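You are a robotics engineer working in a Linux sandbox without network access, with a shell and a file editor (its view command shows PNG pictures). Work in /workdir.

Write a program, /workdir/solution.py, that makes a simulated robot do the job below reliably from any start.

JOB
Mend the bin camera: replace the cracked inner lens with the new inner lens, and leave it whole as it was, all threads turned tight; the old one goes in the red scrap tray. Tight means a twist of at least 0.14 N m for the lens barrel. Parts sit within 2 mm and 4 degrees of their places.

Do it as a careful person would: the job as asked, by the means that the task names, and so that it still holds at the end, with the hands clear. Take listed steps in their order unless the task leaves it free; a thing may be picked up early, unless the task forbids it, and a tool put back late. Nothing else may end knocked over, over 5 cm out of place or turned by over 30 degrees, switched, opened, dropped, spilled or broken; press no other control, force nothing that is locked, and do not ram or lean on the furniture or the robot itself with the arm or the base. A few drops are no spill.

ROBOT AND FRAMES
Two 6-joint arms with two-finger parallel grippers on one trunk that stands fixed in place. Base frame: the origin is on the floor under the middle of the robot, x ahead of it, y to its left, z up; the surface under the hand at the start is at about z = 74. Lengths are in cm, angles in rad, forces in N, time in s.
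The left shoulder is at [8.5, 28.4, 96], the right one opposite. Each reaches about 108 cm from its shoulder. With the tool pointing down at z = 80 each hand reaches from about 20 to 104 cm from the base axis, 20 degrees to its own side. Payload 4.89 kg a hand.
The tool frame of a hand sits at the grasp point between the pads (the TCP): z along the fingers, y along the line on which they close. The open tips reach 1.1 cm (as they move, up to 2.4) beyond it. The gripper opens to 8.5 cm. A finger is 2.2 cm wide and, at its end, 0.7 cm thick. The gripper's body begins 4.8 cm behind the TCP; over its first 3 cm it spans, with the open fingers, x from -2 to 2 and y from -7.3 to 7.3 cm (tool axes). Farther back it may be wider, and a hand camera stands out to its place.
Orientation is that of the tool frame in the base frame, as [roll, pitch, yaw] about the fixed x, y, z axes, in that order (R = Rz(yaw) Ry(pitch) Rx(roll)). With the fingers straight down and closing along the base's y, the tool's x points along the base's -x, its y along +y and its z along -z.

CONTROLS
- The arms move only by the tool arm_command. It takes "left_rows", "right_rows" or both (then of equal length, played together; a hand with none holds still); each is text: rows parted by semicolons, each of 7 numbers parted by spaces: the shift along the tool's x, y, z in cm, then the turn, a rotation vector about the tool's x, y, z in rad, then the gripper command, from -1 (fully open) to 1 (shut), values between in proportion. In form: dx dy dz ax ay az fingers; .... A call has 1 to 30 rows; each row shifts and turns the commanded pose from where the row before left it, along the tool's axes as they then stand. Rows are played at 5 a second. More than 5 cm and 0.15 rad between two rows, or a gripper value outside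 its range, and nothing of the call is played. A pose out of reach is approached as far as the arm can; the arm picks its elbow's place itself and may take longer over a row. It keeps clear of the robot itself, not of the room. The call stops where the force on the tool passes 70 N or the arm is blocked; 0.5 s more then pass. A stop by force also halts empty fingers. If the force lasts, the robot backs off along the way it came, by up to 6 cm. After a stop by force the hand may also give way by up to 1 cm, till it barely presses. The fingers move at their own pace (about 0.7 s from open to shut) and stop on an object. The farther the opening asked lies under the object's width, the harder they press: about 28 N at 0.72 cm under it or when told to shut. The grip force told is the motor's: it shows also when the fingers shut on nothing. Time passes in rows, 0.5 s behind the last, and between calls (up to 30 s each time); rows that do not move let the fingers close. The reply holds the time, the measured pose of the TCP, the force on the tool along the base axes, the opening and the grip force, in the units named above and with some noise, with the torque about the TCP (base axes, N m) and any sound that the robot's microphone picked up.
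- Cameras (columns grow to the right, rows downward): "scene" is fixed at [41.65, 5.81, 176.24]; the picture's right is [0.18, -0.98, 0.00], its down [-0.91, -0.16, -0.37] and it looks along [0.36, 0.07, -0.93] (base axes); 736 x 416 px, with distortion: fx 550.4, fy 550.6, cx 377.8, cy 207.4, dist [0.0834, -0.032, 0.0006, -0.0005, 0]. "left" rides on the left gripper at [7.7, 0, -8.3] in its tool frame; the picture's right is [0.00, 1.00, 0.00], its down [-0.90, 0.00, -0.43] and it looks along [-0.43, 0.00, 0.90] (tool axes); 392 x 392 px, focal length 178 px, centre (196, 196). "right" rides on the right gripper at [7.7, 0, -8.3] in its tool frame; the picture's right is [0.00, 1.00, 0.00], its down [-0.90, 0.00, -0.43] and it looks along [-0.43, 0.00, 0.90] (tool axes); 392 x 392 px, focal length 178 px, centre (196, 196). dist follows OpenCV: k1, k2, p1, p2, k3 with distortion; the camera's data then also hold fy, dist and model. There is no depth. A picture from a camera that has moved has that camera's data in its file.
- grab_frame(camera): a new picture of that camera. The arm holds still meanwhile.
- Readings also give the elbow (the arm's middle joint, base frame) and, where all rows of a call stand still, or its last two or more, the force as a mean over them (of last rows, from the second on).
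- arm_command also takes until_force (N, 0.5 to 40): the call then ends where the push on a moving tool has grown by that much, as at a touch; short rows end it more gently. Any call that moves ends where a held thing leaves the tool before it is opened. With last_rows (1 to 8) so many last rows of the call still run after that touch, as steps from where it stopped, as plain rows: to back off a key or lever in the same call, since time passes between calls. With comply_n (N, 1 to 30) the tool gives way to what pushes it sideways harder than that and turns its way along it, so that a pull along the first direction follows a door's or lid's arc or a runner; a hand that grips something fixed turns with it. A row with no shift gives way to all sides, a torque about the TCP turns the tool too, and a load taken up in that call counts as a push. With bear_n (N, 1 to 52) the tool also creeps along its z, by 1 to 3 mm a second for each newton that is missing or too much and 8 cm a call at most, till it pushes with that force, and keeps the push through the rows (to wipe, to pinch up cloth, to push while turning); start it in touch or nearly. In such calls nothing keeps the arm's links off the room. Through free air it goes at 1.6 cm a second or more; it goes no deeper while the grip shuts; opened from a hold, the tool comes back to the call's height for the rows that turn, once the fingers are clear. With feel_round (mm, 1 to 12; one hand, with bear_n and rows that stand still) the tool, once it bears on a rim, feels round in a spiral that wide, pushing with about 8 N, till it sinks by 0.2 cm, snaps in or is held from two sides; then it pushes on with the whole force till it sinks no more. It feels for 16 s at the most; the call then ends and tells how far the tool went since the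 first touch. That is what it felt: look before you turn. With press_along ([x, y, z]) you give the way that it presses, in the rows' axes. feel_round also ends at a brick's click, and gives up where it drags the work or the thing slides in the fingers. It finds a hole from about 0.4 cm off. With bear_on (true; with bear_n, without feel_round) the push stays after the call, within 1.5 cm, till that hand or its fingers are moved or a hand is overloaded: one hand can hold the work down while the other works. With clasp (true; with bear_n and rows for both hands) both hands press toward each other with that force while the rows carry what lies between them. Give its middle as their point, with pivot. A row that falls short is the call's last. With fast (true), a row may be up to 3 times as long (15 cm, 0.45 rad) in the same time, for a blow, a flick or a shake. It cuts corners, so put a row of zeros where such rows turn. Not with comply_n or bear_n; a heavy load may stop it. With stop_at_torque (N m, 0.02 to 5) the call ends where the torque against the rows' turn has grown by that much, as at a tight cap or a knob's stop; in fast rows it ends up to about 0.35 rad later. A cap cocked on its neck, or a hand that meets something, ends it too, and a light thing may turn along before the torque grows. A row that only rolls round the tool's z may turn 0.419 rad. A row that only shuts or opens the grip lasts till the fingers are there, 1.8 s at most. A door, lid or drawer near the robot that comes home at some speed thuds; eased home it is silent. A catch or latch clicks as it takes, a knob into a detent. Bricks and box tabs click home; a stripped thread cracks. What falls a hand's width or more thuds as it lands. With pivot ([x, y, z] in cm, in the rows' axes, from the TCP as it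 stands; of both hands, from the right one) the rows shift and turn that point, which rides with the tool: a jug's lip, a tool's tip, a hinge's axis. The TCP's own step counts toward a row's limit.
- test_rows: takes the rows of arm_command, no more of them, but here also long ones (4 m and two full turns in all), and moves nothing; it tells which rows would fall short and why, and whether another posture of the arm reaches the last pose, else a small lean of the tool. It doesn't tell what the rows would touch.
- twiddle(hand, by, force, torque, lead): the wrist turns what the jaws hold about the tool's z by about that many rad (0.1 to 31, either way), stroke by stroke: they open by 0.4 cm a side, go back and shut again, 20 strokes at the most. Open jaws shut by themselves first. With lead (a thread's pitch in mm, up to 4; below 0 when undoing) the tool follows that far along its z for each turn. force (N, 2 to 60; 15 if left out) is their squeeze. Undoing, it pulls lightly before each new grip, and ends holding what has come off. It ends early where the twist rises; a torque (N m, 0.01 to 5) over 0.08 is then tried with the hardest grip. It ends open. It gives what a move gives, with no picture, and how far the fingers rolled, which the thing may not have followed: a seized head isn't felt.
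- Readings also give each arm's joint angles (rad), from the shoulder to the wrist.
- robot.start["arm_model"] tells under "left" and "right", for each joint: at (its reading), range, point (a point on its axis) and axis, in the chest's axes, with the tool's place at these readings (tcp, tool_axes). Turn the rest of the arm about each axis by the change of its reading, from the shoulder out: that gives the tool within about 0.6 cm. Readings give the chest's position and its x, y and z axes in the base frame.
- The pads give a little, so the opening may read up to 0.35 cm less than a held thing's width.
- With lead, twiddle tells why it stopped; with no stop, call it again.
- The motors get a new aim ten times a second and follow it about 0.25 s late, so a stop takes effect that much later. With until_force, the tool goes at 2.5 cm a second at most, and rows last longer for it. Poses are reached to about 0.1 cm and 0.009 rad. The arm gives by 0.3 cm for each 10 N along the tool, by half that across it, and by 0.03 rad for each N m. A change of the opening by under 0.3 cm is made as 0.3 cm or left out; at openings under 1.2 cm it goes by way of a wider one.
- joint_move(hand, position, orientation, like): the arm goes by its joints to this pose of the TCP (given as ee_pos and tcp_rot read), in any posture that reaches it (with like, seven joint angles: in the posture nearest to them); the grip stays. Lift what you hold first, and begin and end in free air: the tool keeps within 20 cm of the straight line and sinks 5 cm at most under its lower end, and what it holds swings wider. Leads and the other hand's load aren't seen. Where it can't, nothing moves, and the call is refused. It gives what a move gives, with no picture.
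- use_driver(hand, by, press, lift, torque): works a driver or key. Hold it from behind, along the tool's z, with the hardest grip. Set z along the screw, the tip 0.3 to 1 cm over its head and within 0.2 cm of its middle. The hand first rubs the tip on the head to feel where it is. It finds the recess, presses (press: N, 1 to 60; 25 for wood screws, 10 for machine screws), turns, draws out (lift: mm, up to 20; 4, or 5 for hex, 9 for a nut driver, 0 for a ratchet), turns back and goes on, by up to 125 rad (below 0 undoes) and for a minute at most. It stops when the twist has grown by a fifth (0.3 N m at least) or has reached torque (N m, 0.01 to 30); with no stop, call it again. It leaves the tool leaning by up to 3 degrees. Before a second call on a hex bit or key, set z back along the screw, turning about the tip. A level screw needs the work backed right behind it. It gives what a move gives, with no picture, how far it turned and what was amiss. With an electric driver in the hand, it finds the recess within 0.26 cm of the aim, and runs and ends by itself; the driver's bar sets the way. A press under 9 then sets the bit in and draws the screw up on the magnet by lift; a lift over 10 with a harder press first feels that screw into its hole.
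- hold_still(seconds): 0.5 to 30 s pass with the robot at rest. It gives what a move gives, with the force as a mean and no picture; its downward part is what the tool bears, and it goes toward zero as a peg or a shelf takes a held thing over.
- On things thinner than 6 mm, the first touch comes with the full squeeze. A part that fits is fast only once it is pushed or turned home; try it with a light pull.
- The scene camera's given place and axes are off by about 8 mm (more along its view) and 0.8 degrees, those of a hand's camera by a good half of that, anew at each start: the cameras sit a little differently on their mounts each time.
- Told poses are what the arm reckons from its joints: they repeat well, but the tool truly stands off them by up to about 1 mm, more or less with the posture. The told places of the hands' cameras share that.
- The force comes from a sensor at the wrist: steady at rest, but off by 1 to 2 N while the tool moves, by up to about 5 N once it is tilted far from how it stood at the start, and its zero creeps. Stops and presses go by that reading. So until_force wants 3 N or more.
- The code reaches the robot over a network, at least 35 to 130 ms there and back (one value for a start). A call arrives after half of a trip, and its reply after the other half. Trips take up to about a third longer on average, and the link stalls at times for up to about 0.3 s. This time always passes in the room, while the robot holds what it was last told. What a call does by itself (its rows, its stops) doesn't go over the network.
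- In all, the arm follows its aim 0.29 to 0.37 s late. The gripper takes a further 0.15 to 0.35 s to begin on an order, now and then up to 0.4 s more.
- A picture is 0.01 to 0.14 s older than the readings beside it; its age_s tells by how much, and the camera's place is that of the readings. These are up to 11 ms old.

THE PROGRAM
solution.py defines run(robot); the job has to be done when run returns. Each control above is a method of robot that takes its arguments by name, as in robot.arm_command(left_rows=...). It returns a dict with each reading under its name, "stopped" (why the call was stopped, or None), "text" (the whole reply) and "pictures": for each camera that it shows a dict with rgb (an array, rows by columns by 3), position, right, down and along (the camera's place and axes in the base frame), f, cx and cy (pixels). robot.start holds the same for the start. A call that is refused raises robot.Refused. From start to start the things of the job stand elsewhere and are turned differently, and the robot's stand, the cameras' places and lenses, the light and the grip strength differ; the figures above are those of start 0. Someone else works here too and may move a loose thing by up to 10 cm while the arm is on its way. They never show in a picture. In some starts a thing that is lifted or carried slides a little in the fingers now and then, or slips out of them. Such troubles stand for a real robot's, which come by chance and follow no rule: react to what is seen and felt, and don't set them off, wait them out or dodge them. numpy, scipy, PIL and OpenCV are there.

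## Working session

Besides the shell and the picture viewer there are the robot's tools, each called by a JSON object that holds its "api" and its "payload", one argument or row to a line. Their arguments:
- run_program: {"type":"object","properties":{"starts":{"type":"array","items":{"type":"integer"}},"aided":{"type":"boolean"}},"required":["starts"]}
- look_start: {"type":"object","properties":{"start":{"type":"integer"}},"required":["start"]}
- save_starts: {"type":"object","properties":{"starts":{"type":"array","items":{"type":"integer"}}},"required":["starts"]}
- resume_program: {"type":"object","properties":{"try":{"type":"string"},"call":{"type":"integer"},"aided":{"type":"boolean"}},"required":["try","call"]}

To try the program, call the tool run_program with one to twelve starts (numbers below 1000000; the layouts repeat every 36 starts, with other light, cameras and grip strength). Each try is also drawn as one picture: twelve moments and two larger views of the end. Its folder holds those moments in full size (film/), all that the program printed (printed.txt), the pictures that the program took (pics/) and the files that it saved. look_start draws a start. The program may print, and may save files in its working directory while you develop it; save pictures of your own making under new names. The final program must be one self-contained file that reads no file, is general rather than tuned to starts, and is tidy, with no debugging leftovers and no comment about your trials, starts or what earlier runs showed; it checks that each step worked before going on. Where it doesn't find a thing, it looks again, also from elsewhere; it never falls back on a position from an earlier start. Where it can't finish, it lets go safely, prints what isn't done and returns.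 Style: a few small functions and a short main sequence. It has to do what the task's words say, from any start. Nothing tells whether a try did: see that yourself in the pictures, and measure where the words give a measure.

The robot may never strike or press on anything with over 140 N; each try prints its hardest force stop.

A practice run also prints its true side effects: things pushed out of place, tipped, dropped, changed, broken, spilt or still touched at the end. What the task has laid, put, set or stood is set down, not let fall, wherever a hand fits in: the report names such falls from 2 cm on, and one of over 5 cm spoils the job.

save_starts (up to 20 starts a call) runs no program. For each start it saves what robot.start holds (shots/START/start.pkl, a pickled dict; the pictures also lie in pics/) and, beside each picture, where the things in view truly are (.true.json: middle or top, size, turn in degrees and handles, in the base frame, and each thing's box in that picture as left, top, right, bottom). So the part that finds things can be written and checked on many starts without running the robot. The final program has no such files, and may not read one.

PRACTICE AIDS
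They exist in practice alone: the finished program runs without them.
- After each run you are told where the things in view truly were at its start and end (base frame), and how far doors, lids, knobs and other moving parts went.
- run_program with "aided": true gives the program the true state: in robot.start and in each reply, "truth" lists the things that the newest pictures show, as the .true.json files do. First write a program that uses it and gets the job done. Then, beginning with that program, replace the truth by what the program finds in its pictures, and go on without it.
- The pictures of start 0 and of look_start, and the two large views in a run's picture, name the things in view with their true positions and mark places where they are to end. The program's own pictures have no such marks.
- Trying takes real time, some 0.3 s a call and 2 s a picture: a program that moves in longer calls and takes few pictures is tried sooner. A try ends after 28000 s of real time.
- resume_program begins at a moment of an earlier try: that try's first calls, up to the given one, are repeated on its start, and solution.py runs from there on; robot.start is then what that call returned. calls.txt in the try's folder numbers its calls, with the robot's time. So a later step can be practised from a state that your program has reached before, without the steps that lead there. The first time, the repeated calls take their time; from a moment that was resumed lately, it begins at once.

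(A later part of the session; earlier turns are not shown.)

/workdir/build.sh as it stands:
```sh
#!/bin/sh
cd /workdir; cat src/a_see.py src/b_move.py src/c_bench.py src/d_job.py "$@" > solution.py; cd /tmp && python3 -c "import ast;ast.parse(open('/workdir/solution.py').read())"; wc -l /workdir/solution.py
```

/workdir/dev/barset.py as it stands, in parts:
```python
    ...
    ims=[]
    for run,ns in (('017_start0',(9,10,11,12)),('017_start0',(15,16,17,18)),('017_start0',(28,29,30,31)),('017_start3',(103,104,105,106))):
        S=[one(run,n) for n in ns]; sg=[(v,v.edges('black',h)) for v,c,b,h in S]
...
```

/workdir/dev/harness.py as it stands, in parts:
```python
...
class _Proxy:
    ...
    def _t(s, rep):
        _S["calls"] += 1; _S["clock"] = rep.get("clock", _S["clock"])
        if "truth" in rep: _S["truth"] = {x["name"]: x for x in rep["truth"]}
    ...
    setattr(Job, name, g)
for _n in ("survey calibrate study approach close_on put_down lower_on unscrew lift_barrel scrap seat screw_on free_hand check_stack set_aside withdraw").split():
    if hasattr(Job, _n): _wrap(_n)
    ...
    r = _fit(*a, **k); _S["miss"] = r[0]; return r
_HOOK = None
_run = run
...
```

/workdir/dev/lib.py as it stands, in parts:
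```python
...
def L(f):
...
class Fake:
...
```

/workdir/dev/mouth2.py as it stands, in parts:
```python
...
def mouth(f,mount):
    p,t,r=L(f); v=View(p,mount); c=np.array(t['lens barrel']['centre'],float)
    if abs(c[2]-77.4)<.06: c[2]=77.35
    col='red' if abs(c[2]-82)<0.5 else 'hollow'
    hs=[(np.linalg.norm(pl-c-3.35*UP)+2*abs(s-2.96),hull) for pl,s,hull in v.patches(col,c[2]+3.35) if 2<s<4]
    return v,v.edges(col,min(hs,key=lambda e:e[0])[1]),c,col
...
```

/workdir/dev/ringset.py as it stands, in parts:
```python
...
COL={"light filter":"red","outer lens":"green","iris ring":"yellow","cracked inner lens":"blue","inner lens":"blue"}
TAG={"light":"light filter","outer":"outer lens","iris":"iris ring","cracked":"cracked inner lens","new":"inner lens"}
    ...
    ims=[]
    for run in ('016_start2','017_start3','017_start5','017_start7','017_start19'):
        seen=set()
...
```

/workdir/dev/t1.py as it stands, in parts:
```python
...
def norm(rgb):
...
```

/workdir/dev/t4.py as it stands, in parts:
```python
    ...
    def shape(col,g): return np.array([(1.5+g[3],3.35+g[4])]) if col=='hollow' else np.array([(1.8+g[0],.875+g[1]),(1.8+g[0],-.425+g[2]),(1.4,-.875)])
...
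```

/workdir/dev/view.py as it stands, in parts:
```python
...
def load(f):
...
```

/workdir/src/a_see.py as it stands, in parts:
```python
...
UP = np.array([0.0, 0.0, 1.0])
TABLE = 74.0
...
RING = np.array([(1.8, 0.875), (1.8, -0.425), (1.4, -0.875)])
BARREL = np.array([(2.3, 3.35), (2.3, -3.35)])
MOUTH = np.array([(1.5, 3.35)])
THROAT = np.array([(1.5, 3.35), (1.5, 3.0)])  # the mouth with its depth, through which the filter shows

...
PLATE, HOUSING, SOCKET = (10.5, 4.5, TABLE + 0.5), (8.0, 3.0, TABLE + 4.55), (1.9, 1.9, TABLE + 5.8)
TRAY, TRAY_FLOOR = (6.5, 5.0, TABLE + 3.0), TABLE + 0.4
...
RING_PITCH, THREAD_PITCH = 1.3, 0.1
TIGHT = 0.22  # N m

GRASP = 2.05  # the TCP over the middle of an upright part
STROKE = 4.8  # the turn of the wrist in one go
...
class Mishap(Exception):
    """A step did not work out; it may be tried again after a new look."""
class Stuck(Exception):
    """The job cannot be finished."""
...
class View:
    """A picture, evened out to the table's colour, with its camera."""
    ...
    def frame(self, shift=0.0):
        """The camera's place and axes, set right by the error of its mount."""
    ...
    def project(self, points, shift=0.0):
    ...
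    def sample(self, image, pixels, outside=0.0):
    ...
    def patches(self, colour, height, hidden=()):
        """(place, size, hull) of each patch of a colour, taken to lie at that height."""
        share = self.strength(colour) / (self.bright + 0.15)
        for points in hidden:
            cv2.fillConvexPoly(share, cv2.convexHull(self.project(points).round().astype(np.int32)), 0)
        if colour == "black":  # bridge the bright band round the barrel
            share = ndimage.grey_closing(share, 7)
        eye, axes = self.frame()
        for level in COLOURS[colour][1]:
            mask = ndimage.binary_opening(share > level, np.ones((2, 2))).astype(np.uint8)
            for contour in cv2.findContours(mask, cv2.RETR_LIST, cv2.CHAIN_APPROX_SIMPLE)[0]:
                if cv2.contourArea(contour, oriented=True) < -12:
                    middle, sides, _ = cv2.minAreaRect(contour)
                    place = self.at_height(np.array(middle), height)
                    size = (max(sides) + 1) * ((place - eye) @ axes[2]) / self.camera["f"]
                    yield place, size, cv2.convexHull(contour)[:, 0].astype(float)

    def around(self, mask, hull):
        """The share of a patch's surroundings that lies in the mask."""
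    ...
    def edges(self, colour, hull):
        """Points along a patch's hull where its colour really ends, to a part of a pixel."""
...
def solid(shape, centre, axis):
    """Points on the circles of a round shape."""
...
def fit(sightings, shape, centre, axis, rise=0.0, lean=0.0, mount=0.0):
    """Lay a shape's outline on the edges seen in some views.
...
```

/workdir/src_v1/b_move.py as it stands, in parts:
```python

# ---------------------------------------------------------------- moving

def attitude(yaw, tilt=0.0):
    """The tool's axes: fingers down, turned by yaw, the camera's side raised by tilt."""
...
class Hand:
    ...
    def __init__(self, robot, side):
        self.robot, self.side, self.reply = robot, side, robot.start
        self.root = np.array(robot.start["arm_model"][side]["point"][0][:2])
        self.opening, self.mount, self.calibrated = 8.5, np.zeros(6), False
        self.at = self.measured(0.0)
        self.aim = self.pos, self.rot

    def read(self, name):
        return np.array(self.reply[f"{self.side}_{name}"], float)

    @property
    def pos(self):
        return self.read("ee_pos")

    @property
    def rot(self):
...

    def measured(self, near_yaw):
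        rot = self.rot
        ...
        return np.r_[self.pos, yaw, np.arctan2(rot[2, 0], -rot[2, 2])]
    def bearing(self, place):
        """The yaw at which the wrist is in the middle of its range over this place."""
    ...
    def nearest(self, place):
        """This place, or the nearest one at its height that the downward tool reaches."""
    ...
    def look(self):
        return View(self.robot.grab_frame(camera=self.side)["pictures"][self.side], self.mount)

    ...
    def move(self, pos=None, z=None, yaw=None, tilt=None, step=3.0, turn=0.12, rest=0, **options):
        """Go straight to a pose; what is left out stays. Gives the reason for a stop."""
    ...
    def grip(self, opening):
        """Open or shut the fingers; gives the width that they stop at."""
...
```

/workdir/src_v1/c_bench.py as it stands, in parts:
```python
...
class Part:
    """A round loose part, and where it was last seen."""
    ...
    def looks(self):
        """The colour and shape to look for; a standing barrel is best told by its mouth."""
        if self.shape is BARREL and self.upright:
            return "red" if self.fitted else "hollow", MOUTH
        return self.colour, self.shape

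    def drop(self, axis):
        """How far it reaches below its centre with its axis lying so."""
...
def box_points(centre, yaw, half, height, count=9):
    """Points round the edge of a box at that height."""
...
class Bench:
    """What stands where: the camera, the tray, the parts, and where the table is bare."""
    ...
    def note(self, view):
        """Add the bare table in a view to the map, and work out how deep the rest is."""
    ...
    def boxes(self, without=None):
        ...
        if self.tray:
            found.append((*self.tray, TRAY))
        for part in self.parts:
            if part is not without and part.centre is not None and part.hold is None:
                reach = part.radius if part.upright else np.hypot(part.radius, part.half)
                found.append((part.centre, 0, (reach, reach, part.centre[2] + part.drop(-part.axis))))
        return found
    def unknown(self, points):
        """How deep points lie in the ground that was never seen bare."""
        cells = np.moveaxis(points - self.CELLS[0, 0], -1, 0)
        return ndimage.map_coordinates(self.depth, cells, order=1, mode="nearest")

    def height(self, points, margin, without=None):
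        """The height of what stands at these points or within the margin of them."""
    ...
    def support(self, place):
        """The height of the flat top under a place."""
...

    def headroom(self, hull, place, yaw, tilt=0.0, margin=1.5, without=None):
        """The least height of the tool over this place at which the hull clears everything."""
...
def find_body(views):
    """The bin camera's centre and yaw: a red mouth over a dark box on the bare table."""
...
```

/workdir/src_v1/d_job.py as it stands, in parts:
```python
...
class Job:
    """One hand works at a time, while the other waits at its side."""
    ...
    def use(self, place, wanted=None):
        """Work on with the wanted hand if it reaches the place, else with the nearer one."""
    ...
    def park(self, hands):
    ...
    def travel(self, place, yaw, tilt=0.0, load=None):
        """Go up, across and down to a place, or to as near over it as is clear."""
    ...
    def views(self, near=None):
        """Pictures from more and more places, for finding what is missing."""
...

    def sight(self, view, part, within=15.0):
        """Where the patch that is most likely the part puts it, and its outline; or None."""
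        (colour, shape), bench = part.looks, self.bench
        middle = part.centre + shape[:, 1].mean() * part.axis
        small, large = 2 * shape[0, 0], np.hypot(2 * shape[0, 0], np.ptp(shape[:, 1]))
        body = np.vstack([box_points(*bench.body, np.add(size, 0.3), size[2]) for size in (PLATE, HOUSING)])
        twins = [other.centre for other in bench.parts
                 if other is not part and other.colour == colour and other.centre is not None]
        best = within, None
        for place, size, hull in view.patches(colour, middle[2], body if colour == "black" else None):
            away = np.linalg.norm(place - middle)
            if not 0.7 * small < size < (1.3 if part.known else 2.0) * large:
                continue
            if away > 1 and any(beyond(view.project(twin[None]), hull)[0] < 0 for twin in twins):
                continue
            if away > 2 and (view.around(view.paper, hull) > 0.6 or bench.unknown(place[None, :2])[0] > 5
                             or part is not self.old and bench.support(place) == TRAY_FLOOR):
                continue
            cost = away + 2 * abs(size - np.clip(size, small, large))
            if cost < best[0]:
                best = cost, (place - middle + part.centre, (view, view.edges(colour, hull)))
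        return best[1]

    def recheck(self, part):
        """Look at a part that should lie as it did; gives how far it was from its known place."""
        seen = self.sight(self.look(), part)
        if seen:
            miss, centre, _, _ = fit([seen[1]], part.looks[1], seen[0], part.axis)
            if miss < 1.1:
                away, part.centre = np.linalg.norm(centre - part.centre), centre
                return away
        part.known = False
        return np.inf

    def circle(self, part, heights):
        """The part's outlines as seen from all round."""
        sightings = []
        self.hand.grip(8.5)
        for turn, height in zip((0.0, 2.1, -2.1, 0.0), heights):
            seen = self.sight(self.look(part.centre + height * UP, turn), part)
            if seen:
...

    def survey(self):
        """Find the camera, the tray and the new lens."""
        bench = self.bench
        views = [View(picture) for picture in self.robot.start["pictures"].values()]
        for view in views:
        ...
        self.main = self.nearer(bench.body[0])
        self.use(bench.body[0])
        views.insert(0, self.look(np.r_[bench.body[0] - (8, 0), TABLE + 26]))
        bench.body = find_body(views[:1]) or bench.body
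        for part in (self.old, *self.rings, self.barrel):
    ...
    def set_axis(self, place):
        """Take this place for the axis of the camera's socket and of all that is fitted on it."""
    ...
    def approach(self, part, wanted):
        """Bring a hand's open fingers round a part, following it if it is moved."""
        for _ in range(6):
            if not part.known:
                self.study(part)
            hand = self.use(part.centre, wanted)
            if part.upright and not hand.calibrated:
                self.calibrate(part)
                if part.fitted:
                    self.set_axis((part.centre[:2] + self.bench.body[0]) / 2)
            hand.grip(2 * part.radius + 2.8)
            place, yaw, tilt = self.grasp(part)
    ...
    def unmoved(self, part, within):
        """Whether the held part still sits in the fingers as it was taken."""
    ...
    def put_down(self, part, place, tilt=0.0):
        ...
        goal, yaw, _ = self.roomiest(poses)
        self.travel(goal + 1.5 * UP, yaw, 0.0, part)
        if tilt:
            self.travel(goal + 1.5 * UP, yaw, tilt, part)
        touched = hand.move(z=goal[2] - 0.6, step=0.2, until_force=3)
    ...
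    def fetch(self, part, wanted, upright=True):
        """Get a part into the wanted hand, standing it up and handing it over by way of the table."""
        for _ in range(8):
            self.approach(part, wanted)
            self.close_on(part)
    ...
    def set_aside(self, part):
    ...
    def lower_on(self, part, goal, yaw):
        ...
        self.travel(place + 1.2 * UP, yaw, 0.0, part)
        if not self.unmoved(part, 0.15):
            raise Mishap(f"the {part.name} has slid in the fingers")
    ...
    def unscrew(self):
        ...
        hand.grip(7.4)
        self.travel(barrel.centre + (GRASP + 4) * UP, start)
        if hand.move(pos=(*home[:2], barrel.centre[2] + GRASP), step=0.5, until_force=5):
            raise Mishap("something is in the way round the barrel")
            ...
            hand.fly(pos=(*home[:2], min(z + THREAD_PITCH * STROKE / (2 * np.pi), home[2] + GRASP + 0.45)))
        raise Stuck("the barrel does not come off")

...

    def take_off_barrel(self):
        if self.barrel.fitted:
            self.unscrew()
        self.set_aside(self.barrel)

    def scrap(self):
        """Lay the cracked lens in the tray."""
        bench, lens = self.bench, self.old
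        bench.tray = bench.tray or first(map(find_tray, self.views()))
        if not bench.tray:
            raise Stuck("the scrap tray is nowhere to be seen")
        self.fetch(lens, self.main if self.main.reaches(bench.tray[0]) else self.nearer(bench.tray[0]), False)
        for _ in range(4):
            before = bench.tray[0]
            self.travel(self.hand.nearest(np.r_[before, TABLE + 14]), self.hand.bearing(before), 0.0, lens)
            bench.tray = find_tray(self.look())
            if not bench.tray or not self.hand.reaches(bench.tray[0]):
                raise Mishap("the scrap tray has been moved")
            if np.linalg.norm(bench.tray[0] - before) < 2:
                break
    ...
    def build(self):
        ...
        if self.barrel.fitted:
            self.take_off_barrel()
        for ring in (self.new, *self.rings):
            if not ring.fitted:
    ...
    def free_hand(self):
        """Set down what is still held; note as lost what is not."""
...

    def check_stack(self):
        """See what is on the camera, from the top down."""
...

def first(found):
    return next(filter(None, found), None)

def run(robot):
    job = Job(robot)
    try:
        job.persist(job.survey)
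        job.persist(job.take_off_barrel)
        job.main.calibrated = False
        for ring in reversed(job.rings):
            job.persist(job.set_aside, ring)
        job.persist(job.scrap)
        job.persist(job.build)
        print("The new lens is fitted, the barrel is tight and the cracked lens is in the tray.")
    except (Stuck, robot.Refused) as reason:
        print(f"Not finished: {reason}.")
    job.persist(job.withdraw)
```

```bash
cd /workdir && python3 - <<'EOF'
s=open('src/a_see.py').read()
s=s.replace("MOUTH = np.array([(1.5, 3.35)])","MOUTH = np.array([(1.46, 3.4)])").replace("[(1.5, 3.35), (1.5, 3.0)]","[(1.5, 3.4), (1.5, 3.05)]")
s=s.replace('''"""(place, size, hull) of each patch of a colour, taken to lie at that height."""''','''"""(place, size, hull) of each whole patch of a colour, taken to lie at that height."""''')
s=s.replace('''        eye, axes = self.frame()
        for level''','''        (eye, axes), corner = self.frame(), np.subtract(share.shape[::-1], 1)
        for level''')
s=s.replace('''                if cv2.contourArea(contour, oriented=True) < -12:
''','''                if cv2.contourArea(contour, oriented=True) < -12 and ((contour > 0) & (contour < corner)).all():
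''')
s=s.replace('''

# ---------------------------------------------------------------- moving''','')
s+='''

def barrel_axis(sightings, centre, axis):
    """The axis, turned round if need be: the barrel's foot has the wider mouth and a bright band."""
    def shade(points):
        return np.array([view.sample(view.bright, view.project(points)) for view, _ in sightings])

    if abs(axis[2]) > 0.8:
        axis = axis * np.sign(axis[2])
        hole, rim = (np.median(shade(solid([(radius, BARREL[0, 1])], centre, axis))) for radius in (1.0, 1.7))
        return axis if rim > hole + 0.08 else -axis
    ridge, band = centre + BARREL[0, 0] * UP, np.outer(np.linspace(2.0, 3.0, 11), axis)
    return axis if shade(ridge - band).max(axis=1).sum() > shade(ridge + band).max(axis=1).sum() else -axis
'''
open('src/a_see.py','w').write(s)

s=open('src/b_move.py').read()
s=s.replace("self.opening, self.mount, self.calibrated = 8.5, np.zeros(6), False","self.opening, self.mount = 8.5, np.zeros(6)")
s=s.replace('''    def measured(self''','''    @property
    def calibrated(self):
        return self.mount.any()

    def measured(self''')
open('src/b_move.py','w').write(s)

s=open('src/c_bench.py').read()
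s=s.replace('''            return "red" if self.fitted else "hollow", MOUTH''','''            return ("red", THROAT) if self.fitted else ("hollow", MOUTH)''')
s=s.replace('''            found.append((*self.tray, TRAY))
''','''            found.append((*self.tray, (*TRAY[:2], TRAY_FLOOR)))
            found += [(post, 0, (0.5, 0.5, TRAY[2])) for post in box_points(*self.tray, TRAY, TRAY[2])]
''')
s=s.replace('''    def headroom(self''','''    def on_camera(self, part, within):
        """Whether a part is so near the socket's axis, and higher than the housing."""
        return np.linalg.norm(part.centre[:2] - self.body[0]) < within and part.top > HOUSING[2]

    def lie(self, part, sightings, unsure):
        """How a part lies, by its outlines; lying flat is likeliest. Gives what fit gives."""
        tries = []
        for guess in (UP, -UP, *(np.array([np.cos(a), np.sin(a), 0]) for a in np.arange(6) * np.pi / 3)):
            free = miss, centre, axis, _ = fit(sightings, part.shape, part.centre, guess, 3.0, 0.4, unsure)
            floor = self.support(centre)
            tries.append((miss + 0.15 + 0.3 * min(abs(centre[2] - part.drop(axis) - floor), 0.6), free))
            if guess[2]:
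                flat = fit(sightings, part.shape, np.r_[centre[:2], floor + part.half], guess, mount=unsure)
                tries.append((flat[0], flat))
        miss, centre, axis, mount = min(tries, key=lambda entry: entry[0] - 0.03 * entry[1][2][2])[1]
        return miss, centre, barrel_axis(sightings, centre, axis) if part.shape is BARREL else axis, mount

    def headroom(self''')
s=s.replace('''    def drop(self, axis):''','''    @property
    def top(self):
        return self.centre[2] + self.drop(-self.axis)

    def drop(self, axis):''')
s=s.replace("(reach, reach, part.centre[2] + part.drop(-part.axis))","(reach, reach, part.top)")
open('src/c_bench.py','w').write(s)
EOF
cat > dev/teststudy.py <<'EOF'
import sys; sys.path.insert(0,'dev')
from ringset import *
COL['lens barrel']='black'; TAG['lens']='lens barrel'
def groups(run):
    fs=sorted(glob.glob(f'runs/{run}/*_study-*.pkl')); out=[]; cur=[]
    for f in fs:
        n=int(f.split('/')[-1][:3])
        if cur and (n!=cur[-1][0]+1 or len(cur)==5): out.append(cur); cur=[]
        cur.append((n,f))
    return [g for g in out+[cur] if len(g)>=4]
for run,lim in (('017_start0',5),('017_start3',8),('017_start7',8),('017_start5',3),('015_start1',4)):
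    F=Fake(int(run.split('start')[1])); views=[View(p) for p in F.start['pictures'].values()]
    for g in groups(run)[:lim]:
        name=TAG[g[0][1][:-4].split('-')[-1]]
        part=Part(name,COL[name],BARREL if name=='lens barrel' else RING); part.known=False
        b=Bench([part]); b.body=find_body(views)
        sg=[]; T=None
        for n,f in g[1:4]:
            p,t,r=L(f)
            if name not in t or r['side']=='scene': continue
            v=View(p,r['mount']); T=t[name]; c=np.array(T['centre'],float)
            hs=[(np.linalg.norm(pl-c),h) for pl,s,h in v.patches(COL[name],c[2]) if 2.5<s<12 and np.linalg.norm(pl-c)<3]
            if hs: sg.append((v,v.edges(COL[name],min(hs,key=lambda e:e[0])[1])))
        if len(sg)<2: print(run,g[0][0],name,'few'); continue
        part.centre=np.r_[c[:2]+(.5,-.4),TABLE+part.radius]; t0=time.time()
        m,cc,ax,mo=b.lie(part,sg,False)
        extra=''
        if name=='lens barrel':
            sh=lambda pts: np.array([v.sample(v.bright,v.project(pts)) for v,_ in sg])
            extra=[round(float(np.median(sh(solid([(r,3.35)],cc,UP)))),2) for r in (1,1.7)] if abs(ax[2])>.8 else [sh(cc+2.3*UP+s*np.outer(np.linspace(2,3,11),ax)).max(axis=1) for s in (-1,1)]
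        print(run,g[0][0],name,'true',c,T['tilt'],T['yaw'],'| miss %.2f'%m,'err',cc-c,'axis',ax,'%.1fs'%(time.time()-t0),extra)
EOF
python3 dev/teststudy.py
```

```text
017_start0 8 lens barrel true [64.7 15.  77.4] 0 2.0 | miss 0.35 err [-0.03 -0.03 -0.05] axis [0. 0. 1.] 0.8s [0.04, 0.41]
017_start0 14 lens barrel true [58.1 14.9 76.3] 90 -49.0 | miss 0.32 err [-0.02  0.   -0.02] axis [ 0.75  0.66 -0.01] 0.9s [array([0.93, 1.65, 0.98], dtype=float32), array([0.33, 0.55, 0.37], dtype=float32)]
017_start0 21 lens barrel true [57.6 14.3 76.3] 90 -63.0 | miss 0.32 err [-0.01 -0.05 -0.02] axis [0.9  0.44 0.02] 0.7s [array([0.92, 1.59, 1.  ], dtype=float32), array([0.34, 0.51, 0.39], dtype=float32)]
017_start0 27 lens barrel true [59.2 16.  77.4] 180 -94.0 | miss 0.29 err [-0.04 -0.04 -0.05] axis [-0. -0. -1.] 0.9s [0.05, 0.09]
017_start0 33 lens barrel true [59.2 16.  77.4] 180 -94.0 | miss 0.28 err [-0.04 -0.05 -0.05] axis [-0. -0. -1.] 0.9s [0.05, 0.1]
017_start3 62 lens barrel true [60.6 10.9 77.4] 0 -167.0 | miss 0.35 err [-0.06 -0.01 -0.27] axis [ 0. -0.  1.] 1.3s [0.05, 0.41]
017_start3 82 lens barrel true [60.  10.  77.4] 0 113.0 | miss 0.55 err [-0.02 -0.03 -0.05] axis [0. 0. 1.] 1.0s [0.05, 0.41]
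017_start3 96 lens barrel true [59.8 10.8 77.4] 0 -13.0 | miss 0.56 err [-0.    0.   -0.05] axis [0. 0. 1.] 0.9s [0.05, 0.42]
017_start3 102 lens barrel true [52.5  9.8 76.3] 90 -57.0 | miss 0.36 err [-0.    0.02 -0.17] axis [0.84 0.54 0.04] 0.7s [array([1.11, 1.62, 0.96], dtype=float32), array([0.35, 0.52, 0.37], dtype=float32)]
017_start3 108 lens barrel true [52.8  8.2 77.4] 180 152.0 | miss 0.49 err [-0.04 -0.03 -0.05] axis [-0. -0. -1.] 0.9s [0.06, 0.11]
017_start3 114 lens barrel true [52.8  8.2 77.4] 180 152.0 | miss 0.45 err [-0.06 -0.02 -0.05] axis [-0. -0. -1.] 0.9s [0.06, 0.11]
017_start3 120 lens barrel true [52.9  9.2 76.3] 90 123.0 | miss 0.39 err [ 0.04 -0.02 -0.25] axis [-0.84 -0.54  0.03] 0.8s [array([0.83, 1.37, 0.86], dtype=float32), array([0.39, 0.44, 0.35], dtype=float32)]
017_start3 126 lens barrel true [52.9  9.2 76.3] 90 123.0 | miss 0.43 err [ 0.04 -0.03 -0.24] axis [-0.84 -0.55  0.02] 0.9s [array([0.83, 1.4 , 0.84], dtype=float32), array([0.39, 0.44, 0.35], dtype=float32)]
017_start7 51 light filter true [65.1  4.8 74.9] 0 -21.0 | miss 0.11 err [-0.09  0.15 -0.24] axis [-0.   -0.02  1.  ] 1.1s 
017_start7 57 light filter true [59.4 11.5 75.8] 90 -156.0 | miss 0.33 err [-0.14  0.26 -0.21] axis [-0.43  0.9   0.11] 0.9s 
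017_start7 63 light filter true [58.7 12.8 74.9] 0 -40.0 | miss 0.30 err [ 0.    0.12 -0.03] axis [0. 0. 1.] 1.1s 
017_start7 69 light filter true [59.2 11.9 74.9] 0 -41.0 | miss 0.31 err [-0.05  0.15 -0.03] axis [0. 0. 1.] 1.1s 
017_start7 75 light filter true [59.2 11.9 74.9] 0 -41.0 | miss 0.33 err [-0.02  0.09 -0.03] axis [0. 0. 1.] 1.1s 
017_start7 81 light filter true [59.2 11.9 74.9] 0 -41.0 | miss 0.38 err [-0.02  0.09 -0.03] axis [0. 0. 1.] 1.3s 
017_start7 87 light filter true [59.2 11.9 74.9] 0 -42.0 | miss 0.10 err [-0.08  0.13 -0.24] axis [ 0.03 -0.01  1.  ] 1.2s 
017_start7 93 light filter true [59.2 11.9 74.9] 0 -41.0 | miss 0.08 err [-0.08  0.15 -0.25] axis [ 0.01 -0.02  1.  ] 1.4s 
017_start5 49 inner lens few
017_start5 54 inner lens true [72.5 15.  80.2] 0 28.0 | miss 0.50 err [ 0.02 -0.09  0.27] axis [-0.39 -0.45 -0.8 ] 1.3s 
017_start5 59 inner lens few
```

```bash
cd /workdir && sed -i 's/rim > hole + 0.08/rim > hole + 0.12/' src/a_see.py && sed -i 's/miss + 0.15 + 0.3/miss + 0.25 + 0.3/' src/c_bench.py && python3 - <<'EOF'
s=open('src/d_job.py').read()
def rep(a,b,cnt=1):
    global s
    assert s.count(a)>=1,a
    s=s.replace(a,b)
def between(a,b,new):
    global s
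    i=s.index(a); j=s.index(b,i); s=s[:i]+new+s[j:]

between('    def sight(self','    def survey(self','''    def sight(self, view, part, within=15.0):
        """Where the patch that is most likely the part puts it, and its outline; or None."""
        (colour, shape), bench = part.looks, self.bench
        middle = part.centre + shape[:, 1].mean() * part.axis
        small, large = 2 * shape[0, 0], np.hypot(2 * shape[0, 0], np.ptp(shape[:, 1]))
        hidden = [solid(1.2 * twin.shape, twin.centre, twin.axis) for twin in bench.parts
                  if twin is not part and twin.colour == part.colour and twin.centre is not None]
        if colour == "black":
            hidden += [np.vstack([box_points(*bench.body, np.add(size, 0.3), size[2]) for size in (PLATE, HOUSING)])]
        best = within, None
        for place, size, hull in view.patches(colour, middle[2], hidden):
            away = np.linalg.norm(place - middle)
            if not 0.7 * small < size < (1.3 if part.known else 2.0) * large:
                continue
            if away > 2 and (view.around(view.paper, hull) > 0.6 or bench.unknown(place[None, :2])[0] > 5
                             or part is not self.old and bench.support(place) == TRAY_FLOOR):
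                continue
            cost = away + 2 * abs(size - np.clip(size, small, large))
            if cost < best[0]:
                best = cost, (place - middle + part.centre, (view, view.edges(colour, hull)))
        return best[1]

    def recheck(self, part):
        """Look at a part that should lie as it did; gives how far it was from its known place."""
        seen = self.sight(self.look(), part)
        if seen:
            miss, centre, _, _ = fit([seen[1]], part.looks[1], seen[0], part.axis)
            if miss < GOOD_FIT:
                away, part.centre = np.linalg.norm(centre - part.centre), centre
                return away
        part.known = False
        return np.inf

    def circle(self, part, heights):
        """The part's outlines as seen from all round, with the tool so high over its middle."""
        sightings = []
        self.hand.grip(8.5)
        for turn, height in zip((0.0, 2.1, -2.1, 0.0), heights):
            seen = self.sight(self.look(part.centre + height * UP, turn), part)
            if seen:
                part.centre = seen[0]
                sightings.append(seen[1])
        if len(sightings) < len(heights) - 1:
            part.known = False
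            raise Mishap(f"the {part.name} is not to be seen")
        return sightings

    def calibrate(self, part):
        """Find how the hand's camera sits on its mount, and just where an upright part stands."""
        sightings = self.circle(part, np.array([8.0, 3.0, 3.0, 0.0]) + GRASP)
        miss, centre, _, mount = fit(sightings, part.looks[1], part.centre, UP, mount=1.0)
        if miss > 0.7 * GOOD_FIT:
            part.known = part.fitted
            raise Mishap(f"the views of the {part.name} do not agree")
        part.centre, self.hand.mount = centre, self.hand.mount + mount

    def study(self, part):
        """Find a part that has strayed, and tell how it lies."""
        part.known = part.fitted = False
        part.centre = np.r_[part.centre[:2], TABLE + part.radius]
        seen = first(self.sight(view, part, 200.0) for view in self.views(part.centre))
        if not seen:
            raise Stuck(f"the {part.name} is nowhere to be seen")
        part.centre = seen[0]
        hand = self.use(part.centre)
        for height in np.array([14.0, 4.0]) + 2 * part.half:
            sightings = self.circle(part, [height] * 3)
            miss, part.centre, part.axis, mount = self.bench.lie(part, sightings, not hand.calibrated)
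        if miss > GOOD_FIT:
            raise Mishap(f"the views of the {part.name} do not agree")
        part.known, hand.mount = True, hand.mount + mount

''')
rep('''        self.use(bench.body[0])
        self.calibrate(self.barrel)
''','''        self.use(bench.body[0])
        self.calibrate(self.barrel)
''')
rep('''        for _ in range(6):
            if not part.known:
                self.study(part)
            hand = self.use(part.centre, wanted)
            if part.upright and not hand.calibrated:
                self.calibrate(part)
                if part.fitted:
                    self.set_axis((part.centre[:2] + self.bench.body[0]) / 2)
''','''        for _ in range(4):
            if not part.known:
                self.study(part)
            hand = self.use(part.centre, wanted)
            if part.upright and not hand.calibrated:
                self.calibrate(part)
''')
rep('''        self.travel(goal + 1.5 * UP, yaw, 0.0, part)
        if tilt:
            self.travel(goal + 1.5 * UP, yaw, tilt, part)''','''        self.travel(goal + 2 * UP, yaw, 0.0, part)
        if tilt:
            self.travel(goal + 2 * UP, yaw, tilt, part)''')
rep("for _ in range(8):\n            self.approach","for _ in range(6):\n            self.approach")
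rep("if not self.unmoved(part, 0.15)","if not self.unmoved(part, 0.2)")
rep('''        self.travel(barrel.centre + (GRASP + 4) * UP, start)
        if hand.move(pos=(*home[:2], barrel.centre[2] + GRASP), step=0.5, until_force=5):''','''        self.travel(home + (GRASP + 4) * UP, start)
        if hand.move(pos=home + GRASP * UP, step=0.5, until_force=5):''')
rep('raise Stuck("the barrel does not come off")','raise Mishap("the barrel does not come off")')
between('    def take_off_barrel','    def scrap','''    def take_off_barrel(self):
        if self.barrel.fitted:
            self.unscrew()
        if self.bench.on_camera(self.barrel, 9):
            self.set_aside(self.barrel)

    def take_off_rings(self):
        if self.rings[-1].fitted:
            self.use(self.bench.body[0])
            self.calibrate(self.rings[-1])
            self.set_axis((self.rings[-1].centre[:2] + self.bench.body[0]) / 2)
        for ring in reversed(self.rings):
            if self.bench.on_camera(ring, 9):
                self.set_aside(ring)

''')
rep('''        if self.barrel.fitted:
            self.take_off_barrel()
        for ring in (self.new''','''        self.take_off_barrel()
        for ring in (self.new''')
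between('    def check_stack','def first','''    def in_place(self, part):
        """Whether a part is in its place on the camera, as seen from two sides."""
        home = self.home(part)
        hand = self.use(home)
        for turn in (1.4, -1.4):
            part.centre, part.axis, part.known = home, UP, True
            part.fitted = True
            self.travel(hand.nearest(home + (2 * part.half + 3) * UP), hand.bearing(home) + turn)
            if self.recheck(part) > (0.8 if part is self.barrel else 0.2):
                part.known = part.fitted = False
                return False
        part.centre = home
        return True

    def take_stock(self):
        """From the top of the stack down, see what is still in place and where the rest has got to."""
        for part in (self.barrel, *self.rings[::-1], self.old, self.new):
            if (part.fitted or not part.known and self.bench.on_camera(part, 2)) and self.in_place(part):
                return
            if not part.known:
                self.study(part)
            if self.bench.on_camera(part, 3):
                return

    def persist(self, step):
        """Do a step; after a mishap, set things straight and try it again."""
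        trouble = None
        for _ in range(10):
            try:
                if trouble:
                    self.free_hand()
                if trouble and self.main.calibrated:
                    self.take_stock()
                return step()
            except Mishap as mishap:
                trouble = mishap
        raise Stuck(str(trouble))

    def withdraw(self):
        for _ in range(3):
            try:
                self.free_hand()
                return self.park(self.hands)
            except (Mishap, Stuck, self.robot.Refused) as reason:
                print(f"The hands are not clear yet: {reason}.")


''')
between('def run(robot)','    job.persist(job.withdraw)','''def run(robot):
    job = Job(robot)
    steps = [("finding the parts", job.survey),
             ("taking off the barrel", job.take_off_barrel),
             ("taking off the rings", job.take_off_rings),
             ("scrapping the cracked lens", job.scrap),
             ("fitting the new lens, the rings and the barrel", job.build)]
    try:
        while steps:
            job.persist(steps[0][1])
            steps.pop(0)
        print("The new lens is fitted, the barrel is tight and the cracked lens is in the tray.")
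    except (Stuck, robot.Refused) as reason:
        print(f"Stopped: {reason}. Not done: {'; '.join(name for name, _ in steps)}.")
''')
rep('    job.persist(job.withdraw)','    job.withdraw()')
open('src/d_job.py','w').write(s)
s=open('src/a_see.py').read()
s=s.replace('''TIGHT = 0.22  # N m
''','''TIGHT = 0.22  # N m
GOOD_FIT = 1.0  # pixels between an outline and the edges seen
''')
open('src/a_see.py','w').write(s)
s=open('src/b_move.py').read()
print(s[:200])
EOF
grep -n "Hand\|moving" src/a_see.py src/b_move.py | head; head -5 src/b_move.py; tail -3 src/a_see.py
```

```text
# ---------------------------------------------------------------- moving

def attitude(yaw, tilt=0.0):
    """The tool's axes: fingers down, turned by yaw, the camera's side raised by tilt."""
    
src/b_move.py:3:# ---------------------------------------------------------------- moving
src/b_move.py:14:class Hand:


# ---------------------------------------------------------------- moving

def attitude(yaw, tilt=0.0):
        return axis if rim > hole + 0.12 else -axis
    ridge, band = centre + BARREL[0, 0] * UP, np.outer(np.linspace(2.0, 3.0, 11), axis)
    return axis if shade(ridge - band).max(axis=1).sum() > shade(ridge + band).max(axis=1).sum() else -axis
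```

```bash
cd /workdir && python3 - <<'EOF'
s=open('dev/harness.py').read()
s=s.replace("check_stack set_aside withdraw","take_stock in_place set_aside withdraw take_off_barrel take_off_rings build")
s=s.replace('''        _S["calls"] += 1;''','''        if _S["calls"] > _BUDGET: raise RuntimeError("dev budget")
        _S["calls"] += 1;''')
s=s.replace("_HOOK = None","_HOOK = None; _BUDGET = 900")
open('dev/harness.py','w').write(s)
EOF
./build.sh dev/harness.py && python3 - <<'EOF'
import sys; sys.path.insert(0,'dev')
from lib import *
# start pictures: body, tray and new lens on all 36 layouts
bad=0
for n in range(36):
    F=Fake(n); j=Job(F); b=j.bench
    views=[View(p) for p in F.start['pictures'].values()]
    for v in views: b.note(v)
    b.body=find_body(views)
    for part in (j.old,*j.rings,j.barrel): part.centre,part.fitted=j.home(part),True
    b.tray=first(map(find_tray,views))
    j.new.centre=np.r_[b.body[0],74.875]
    seen=first(j.sight(v,j.new,200.) for v in views)
    T={}
    for f in glob.glob(f'shots/{n}/pics/*.true.json'):
        d=json.load(open(f)); d=d if isinstance(d,list) else d.get('things',d)
        for x in d: T[x['name']]=x.get('centre',x.get('top'))
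    e=lambda a,k: None if a is None or k not in T else round(float(np.linalg.norm(a[:2]-T[k][:2])),1)
    print(n,e(b.body[0],'lens barrel'),e(b.tray and b.tray[0],'red scrap tray'),e(seen and seen[0],'inner lens'),end=' | ')
EOF
```

```text
1090 /workdir/solution.py
0 0.2 0.3 0.3 | 1 0.5 0.5 0.6 | 2 1.4 1.0 2.1 | 3 1.0 0.7 1.4 | 4 1.2 1.2 1.6 | 5 3.9 6.6 4.0 | 6 1.5 0.8 1.8 | 7 0.7 6.1 2.8 | 8 0.6 0.7 0.2 | 9 1.1 1.1 1.2 | 10 0.5 0.6 0.5 | 11 1.8 1.5 2.1 | 12 0.9 0.8 0.9 | 13 1.2 1.8 1.2 | 14 1.1 1.7 1.0 | 15 0.1 0.4 0.5 | 16 0.8 1.3 0.8 | 17 0.9 1.0 1.1 | 18 1.3 2.0 1.2 | 19 0.6 1.3 1.4 | 20 0.2 1.4 0.1 | 21 1.1 1.9 0.8 | 22 1.2 1.0 1.3 | 23 1.6 1.4 2.0 | 24 1.3 1.7 1.3 | 25 1.6 0.9 2.2 | 26 1.5 1.4 1.6 | 27 1.2 0.4 1.6 | 28 1.1 1.3 0.9 | 29 1.4 1.3 161.6 | 30 0.6 1.4 0.6 | 31 1.1 1.3 1.2 | 32 2.2 2.6 1.5 | 33 2.3 3.1 2.6 | 34 0.6 0.8 0.4 | 35 0.7 1.0 0.3 | 
```

```bash
cd /workdir && python3 - <<'EOF'
import sys; sys.path.insert(0,'dev')
from lib import *
F=Fake(29); j=Job(F); b=j.bench
views=[View(p) for p in F.start['pictures'].values()]
for v in views: b.note(v)
b.body=find_body(views)
for part in (j.old,*j.rings,j.barrel): part.centre,part.fitted=j.home(part),True
j.new.centre=np.r_[b.body[0],74.875]
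print(b.body,list(F.start['pictures']))
for v in views:
    s=j.sight(v,j.new,200.); print(s and (s[0],s[1][1].mean(0), b.unknown(s[0][None,:2])))
for f in glob.glob(f'shots/29/pics/*.true.json'):
    d=json.load(open(f)); print(f,[(x['name'],x.get('centre')) for x in (d if isinstance(d,list) else d['things'])])
ims=[cv2.resize(v.camera['rgb'],None,fx=416/v.rgb.shape[0],fy=416/v.rgb.shape[0]) for v in views]
Image.fromarray(np.hstack(ims)).save('pics/v.png')
EOF
```

```text
(array([76.49, 16.02]), np.float64(1.6)) ['scene', 'right', 'left']
(array([ 70.8 , 193.39,  74.87]), array([200.16,  69.29]), array([-16.34]))
(array([76.88, 32.48, 74.88]), array([347.89, 228.63]), array([2.91]))
(array([75.68, 32.57, 74.87]), array([147.91, 192.37]), array([2.56]))
shots/29/pics/000_scene.true.json [('inner lens', [76.5, 31.9, 74.9]), ('light filter', [77.5, 15.0, 84.1]), ('lens barrel', [77.5, 15.0, 82.0]), ('red scrap tray', None), ('scrap tray', [80.5, -20.0, 75.5])]
shots/29/pics/000_right.true.json [('inner lens', [76.5, 31.9, 74.9]), ('light filter', [77.5, 15.0, 84.1]), ('lens barrel', [77.5, 15.0, 82.0]), ('red scrap tray', None), ('scrap tray', [80.5, -20.0, 75.5])]
shots/29/pics/000_left.true.json [('inner lens', [76.5, 31.9, 74.9]), ('light filter', [77.5, 15.0, 84.1]), ('lens barrel', [77.5, 15.0, 82.0]), ('red scrap tray', None), ('scrap tray', [80.5, -20.0, 75.5])]
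```

View /workdir/pics/v.png

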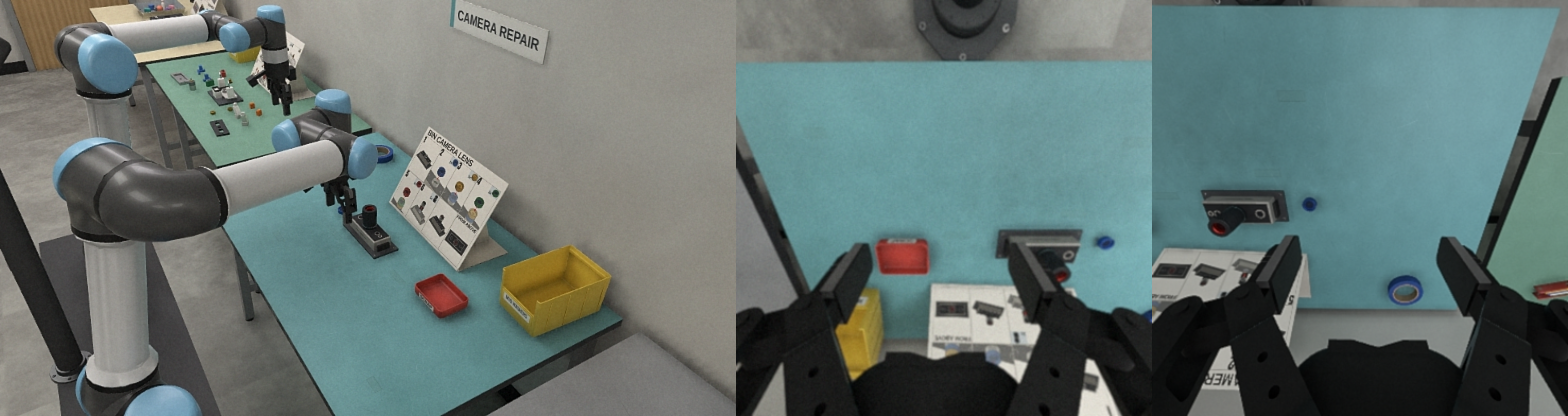

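```bash
cd /workdir && sed -i 's/order=1, mode="nearest")/order=1, cval=10.0)/' src/c_bench.py && python3 - <<'EOF'
s=open('src/d_job.py').read()
s=s.replace('''[View(picture) for picture in self.robot.start["pictures"].values()]''','''[View(self.robot.start["pictures"][camera]) for camera in ("left", "right", "scene")]''')
open('src/d_job.py','w').write(s)
EOF
./build.sh dev/harness.py && python3 - <<'EOF'
import sys; sys.path.insert(0,'dev')
from lib import *
for n in range(36):
    F=Fake(n); j=Job(F); b=j.bench
    views=[View(F.start['pictures'][c]) for c in ('left','right','scene')]
    for v in views: b.note(v)
    b.body=find_body(views)
    for part in (j.old,*j.rings,j.barrel): part.centre,part.fitted=j.home(part),True
    b.tray=first(map(find_tray,views))
    j.new.centre=np.r_[b.body[0],74.875]
    seen=[j.sight(v,j.new,200.) for v in views]
    T={}
    for f in glob.glob(f'shots/{n}/pics/*.true.json'):
        d=json.load(open(f)); d=d if isinstance(d,list) else d.get('things',d)
        for x in d: T[x['name']]=x.get('centre',x.get('top'))
    e=lambda a,k: None if a is None or k not in T else round(float(np.linalg.norm(a[:2]-T[k][:2])),1)
    print(n,e(b.body[0],'lens barrel'),e(b.tray and b.tray[0],'red scrap tray'),[e(s and s[0],'inner lens') for s in seen],end=' | ')
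EOF
```

```text
1090 /workdir/solution.py
0 0.2 1.7 [0.2, 1.2, 0.3] | 1 0.5 1.1 [0.5, 0.3, 0.6] | 2 1.4 0.2 [0.7, 1.1, 2.1] | 3 1.0 1.0 [0.3, 0.5, 1.4] | 4 1.2 1.0 [0.3, 0.4, 1.6] | 5 3.9 0.9 [1.2, 0.6, 4.0] | 6 1.5 0.8 [1.3, 0.6, 1.8] | 7 0.7 0.9 [1.7, 1.0, 2.8] | 8 0.6 0.7 [0.8, 0.4, 0.2] | 9 1.1 0.6 [0.3, None, 1.2] | 10 0.5 1.5 [0.5, None, 0.5] | 11 1.8 0.4 [1.4, 0.2, 2.1] | 12 0.9 1.0 [0.3, None, 0.9] | 13 1.2 0.8 [0.7, 0.6, 1.2] | 14 1.1 0.7 [1.4, 0.9, 1.0] | 15 0.1 0.9 [0.4, 0.2, 0.5] | 16 0.8 2.2 [0.7, 1.0, 0.8] | 17 0.9 0.8 [0.2, 0.7, 1.1] | 18 1.3 1.1 [0.4, None, 1.2] | 19 0.6 1.3 [0.5, None, 1.4] | 20 0.2 3.1 [0.5, 0.4, 0.1] | 21 1.1 0.7 [0.4, 0.9, 0.8] | 22 1.2 1.8 [0.8, 0.6, 1.3] | 23 1.6 0.6 [0.4, 0.7, 2.0] | 24 1.3 1.6 [0.4, 0.1, 1.3] | 25 1.6 0.8 [0.2, 1.0, 2.2] | 26 1.5 1.0 [0.9, 0.5, 1.6] | 27 1.2 0.5 [0.8, 0.5, 1.6] | 28 1.1 0.6 [0.5, 1.6, 0.9] | 29 1.4 0.5 [1.1, 0.7, None] | 30 0.6 2.3 [0.2, 0.9, 0.6] | 31 1.1 2.0 [0.5, 1.7, 1.2] | 32 2.2 0.3 [1.0, None, 1.5] | 33 2.3 1.5 [0.9, None, 2.6] | 34 0.6 1.6 [0.6, None, 0.4] | 35 0.7 0.3 [0.8, None, 0.3] | 
```

{"api": "run_program", "payload": {
  "starts": [0,3,5,7,19,32],
  "aided": true
}}

```text
start 0: the program ran to its end; ended at 634 s after 347 calls; force stops 0; side effects: none; picture: runs/018_start0/film.png
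truly, at the start (base frame, cm): inner lens middle [76.2, 42.9, 74.9], turned 66.0 degrees; light filter middle [77.5, 15.0, 84.1], turned -90.0 degrees; lens barrel middle [77.5, 15.0, 82.0], turned -90.0 degrees; red scrap tray top [80.5, -20.0, 74.4], turned 90.0 degrees; leaflet middle [101.9, 23.3, 87.3], turned -83.0 degrees
truly, at the end (base frame, cm): light filter middle [77.5, 15.0, 84.1], turned -112.0 degrees; lens barrel middle [77.5, 15.0, 82.0], turned 137.0 degrees; cracked inner lens middle [80.2, -19.9, 75.3], turned -62.0 degrees; red scrap tray top [80.5, -20.0, 74.4], turned 90.0 degrees
The new lens is fitted, the barrel is tight and the cracked lens is in the tray.

start 3: the program ran to its end; ended at 617 s after 318 calls; force stops 0; side effects: none; picture: runs/018_start3/film.png
truly, at the start (base frame, cm): inner lens middle [61.3, 18.3, 74.9], turned 69.0 degrees; light filter middle [72.5, 10.0, 84.1], turned -90.0 degrees; lens barrel middle [72.5, 10.0, 82.0], turned -90.0 degrees; red scrap tray top [75.5, -25.0, 74.4], turned 90.0 degrees; scrap tray middle [75.5, -25.0, 75.5], turned -90.0 degrees
truly, at the end (base frame, cm): light filter middle [72.5, 10.0, 84.1], turned -90.0 degrees; lens barrel middle [72.5, 10.0, 82.0], turned 126.0 degrees; cracked inner lens middle [75.2, -25.0, 75.3], turned -115.0 degrees; red scrap tray top [75.5, -25.0, 74.4], turned 90.0 degrees
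The new lens is fitted, the barrel is tight and the cracked lens is in the tray.

start 5: the program ran to its end; ended at 556 s after 302 calls; force stops 0; side effects: none; picture: runs/018_start5/film.png
truly, at the start (base frame, cm): inner lens middle [75.9, 31.5, 74.9], turned 87.0 degrees; light filter middle [72.5, 15.0, 84.1], turned -90.0 degrees; lens barrel middle [72.5, 15.0, 82.0], turned -90.0 degrees; red scrap tray top [75.5, -20.0, 74.4], turned 90.0 degrees; scrap tray middle [75.5, -20.0, 75.5], turned -90.0 degrees
truly, at the end (base frame, cm): light filter middle [72.4, 15.0, 84.1], turned -38.0 degrees; lens barrel middle [72.5, 15.0, 82.0], turned 121.0 degrees; cracked inner lens middle [75.4, -20.0, 75.3], turned -113.0 degrees; red scrap tray top [75.5, -20.0, 74.4], turned 90.0 degrees
The new lens is fitted, the barrel is tight and the cracked lens is in the tray.

start 7: the program ran to its end; ended at 1462 s after 746 calls; force stops 0; side effects: none; picture: runs/018_start7/film.png
truly, at the start (base frame, cm): inner lens middle [87.0, -12.3, 74.9], turned -100.0 degrees; light filter middle [77.5, -5.0, 84.1], turned -90.0 degrees; lens barrel middle [77.5, -5.0, 82.0], turned -90.0 degrees; red scrap tray top [80.5, -40.0, 74.4], turned 90.0 degrees; scrap tray middle [80.5, -40.0, 75.5], turned -90.0 degrees
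truly, at the end (base frame, cm): inner lens middle [77.5, -5.0, 80.2], turned -82.0 degrees; light filter middle [77.5, -5.0, 84.1], turned 180.0 degrees; lens barrel middle [77.5, -5.0, 82.0], turned 23.0 degrees; cracked inner lens middle [80.2, -39.9, 75.3], turned -116.0 degrees; red scrap tray top [80.5, -40.0, 74.4], turned 90.0 degrees
The new lens is fitted, the barrel is tight and the cracked lens is in the tray.

start 19: the program ran to its end; ended at 567 s after 297 calls; force stops 0; side effects: none; picture: runs/018_start19/film.png
truly, at the start (base frame, cm): inner lens middle [83.8, 7.3, 74.9], turned -68.0 degrees; light filter middle [77.5, 5.0, 84.1], turned -90.0 degrees; lens barrel middle [77.5, 5.0, 82.0], turned -90.0 degrees; red scrap tray top [80.5, -30.0, 74.4], turned 90.0 degrees; leaflet middle [102.1, 15.4, 87.3], turned -104.0 degrees
truly, at the end (base frame, cm): light filter middle [77.5, 5.0, 84.1], turned -51.0 degrees; lens barrel middle [77.5, 5.0, 82.0], turned 127.0 degrees; cracked inner lens middle [80.3, -30.0, 75.3], turned -114.0 degrees; red scrap tray top [80.5, -30.0, 74.4], turned 90.0 degrees
The new lens is fitted, the barrel is tight and the cracked lens is in the tray.

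start 32: the program ran to its end; ended at 875 s after 467 calls; force stops 0; side effects: none; picture: runs/018_start32/film.png
truly, at the start (base frame, cm): inner lens middle [59.6, 34.1, 74.9], turned 159.0 degrees; light filter middle [72.5, 15.0, 84.1], turned -90.0 degrees; lens barrel middle [72.5, 15.0, 82.0], turned -90.0 degrees; red scrap tray top [75.5, -20.0, 74.4], turned 90.0 degrees; scrap tray middle [75.5, -20.0, 75.5], turned -90.0 degrees
truly, at the end (base frame, cm): light filter middle [72.5, 15.0, 84.1], turned -42.0 degrees; lens barrel middle [72.5, 15.0, 82.0], turned 129.0 degrees; cracked inner lens middle [75.3, -20.0, 75.3], turned -113.0 degrees; red scrap tray top [75.5, -20.0, 74.4], turned 90.0 degrees
The new lens is fitted, the barrel is tight and the cracked lens is in the tray.
```

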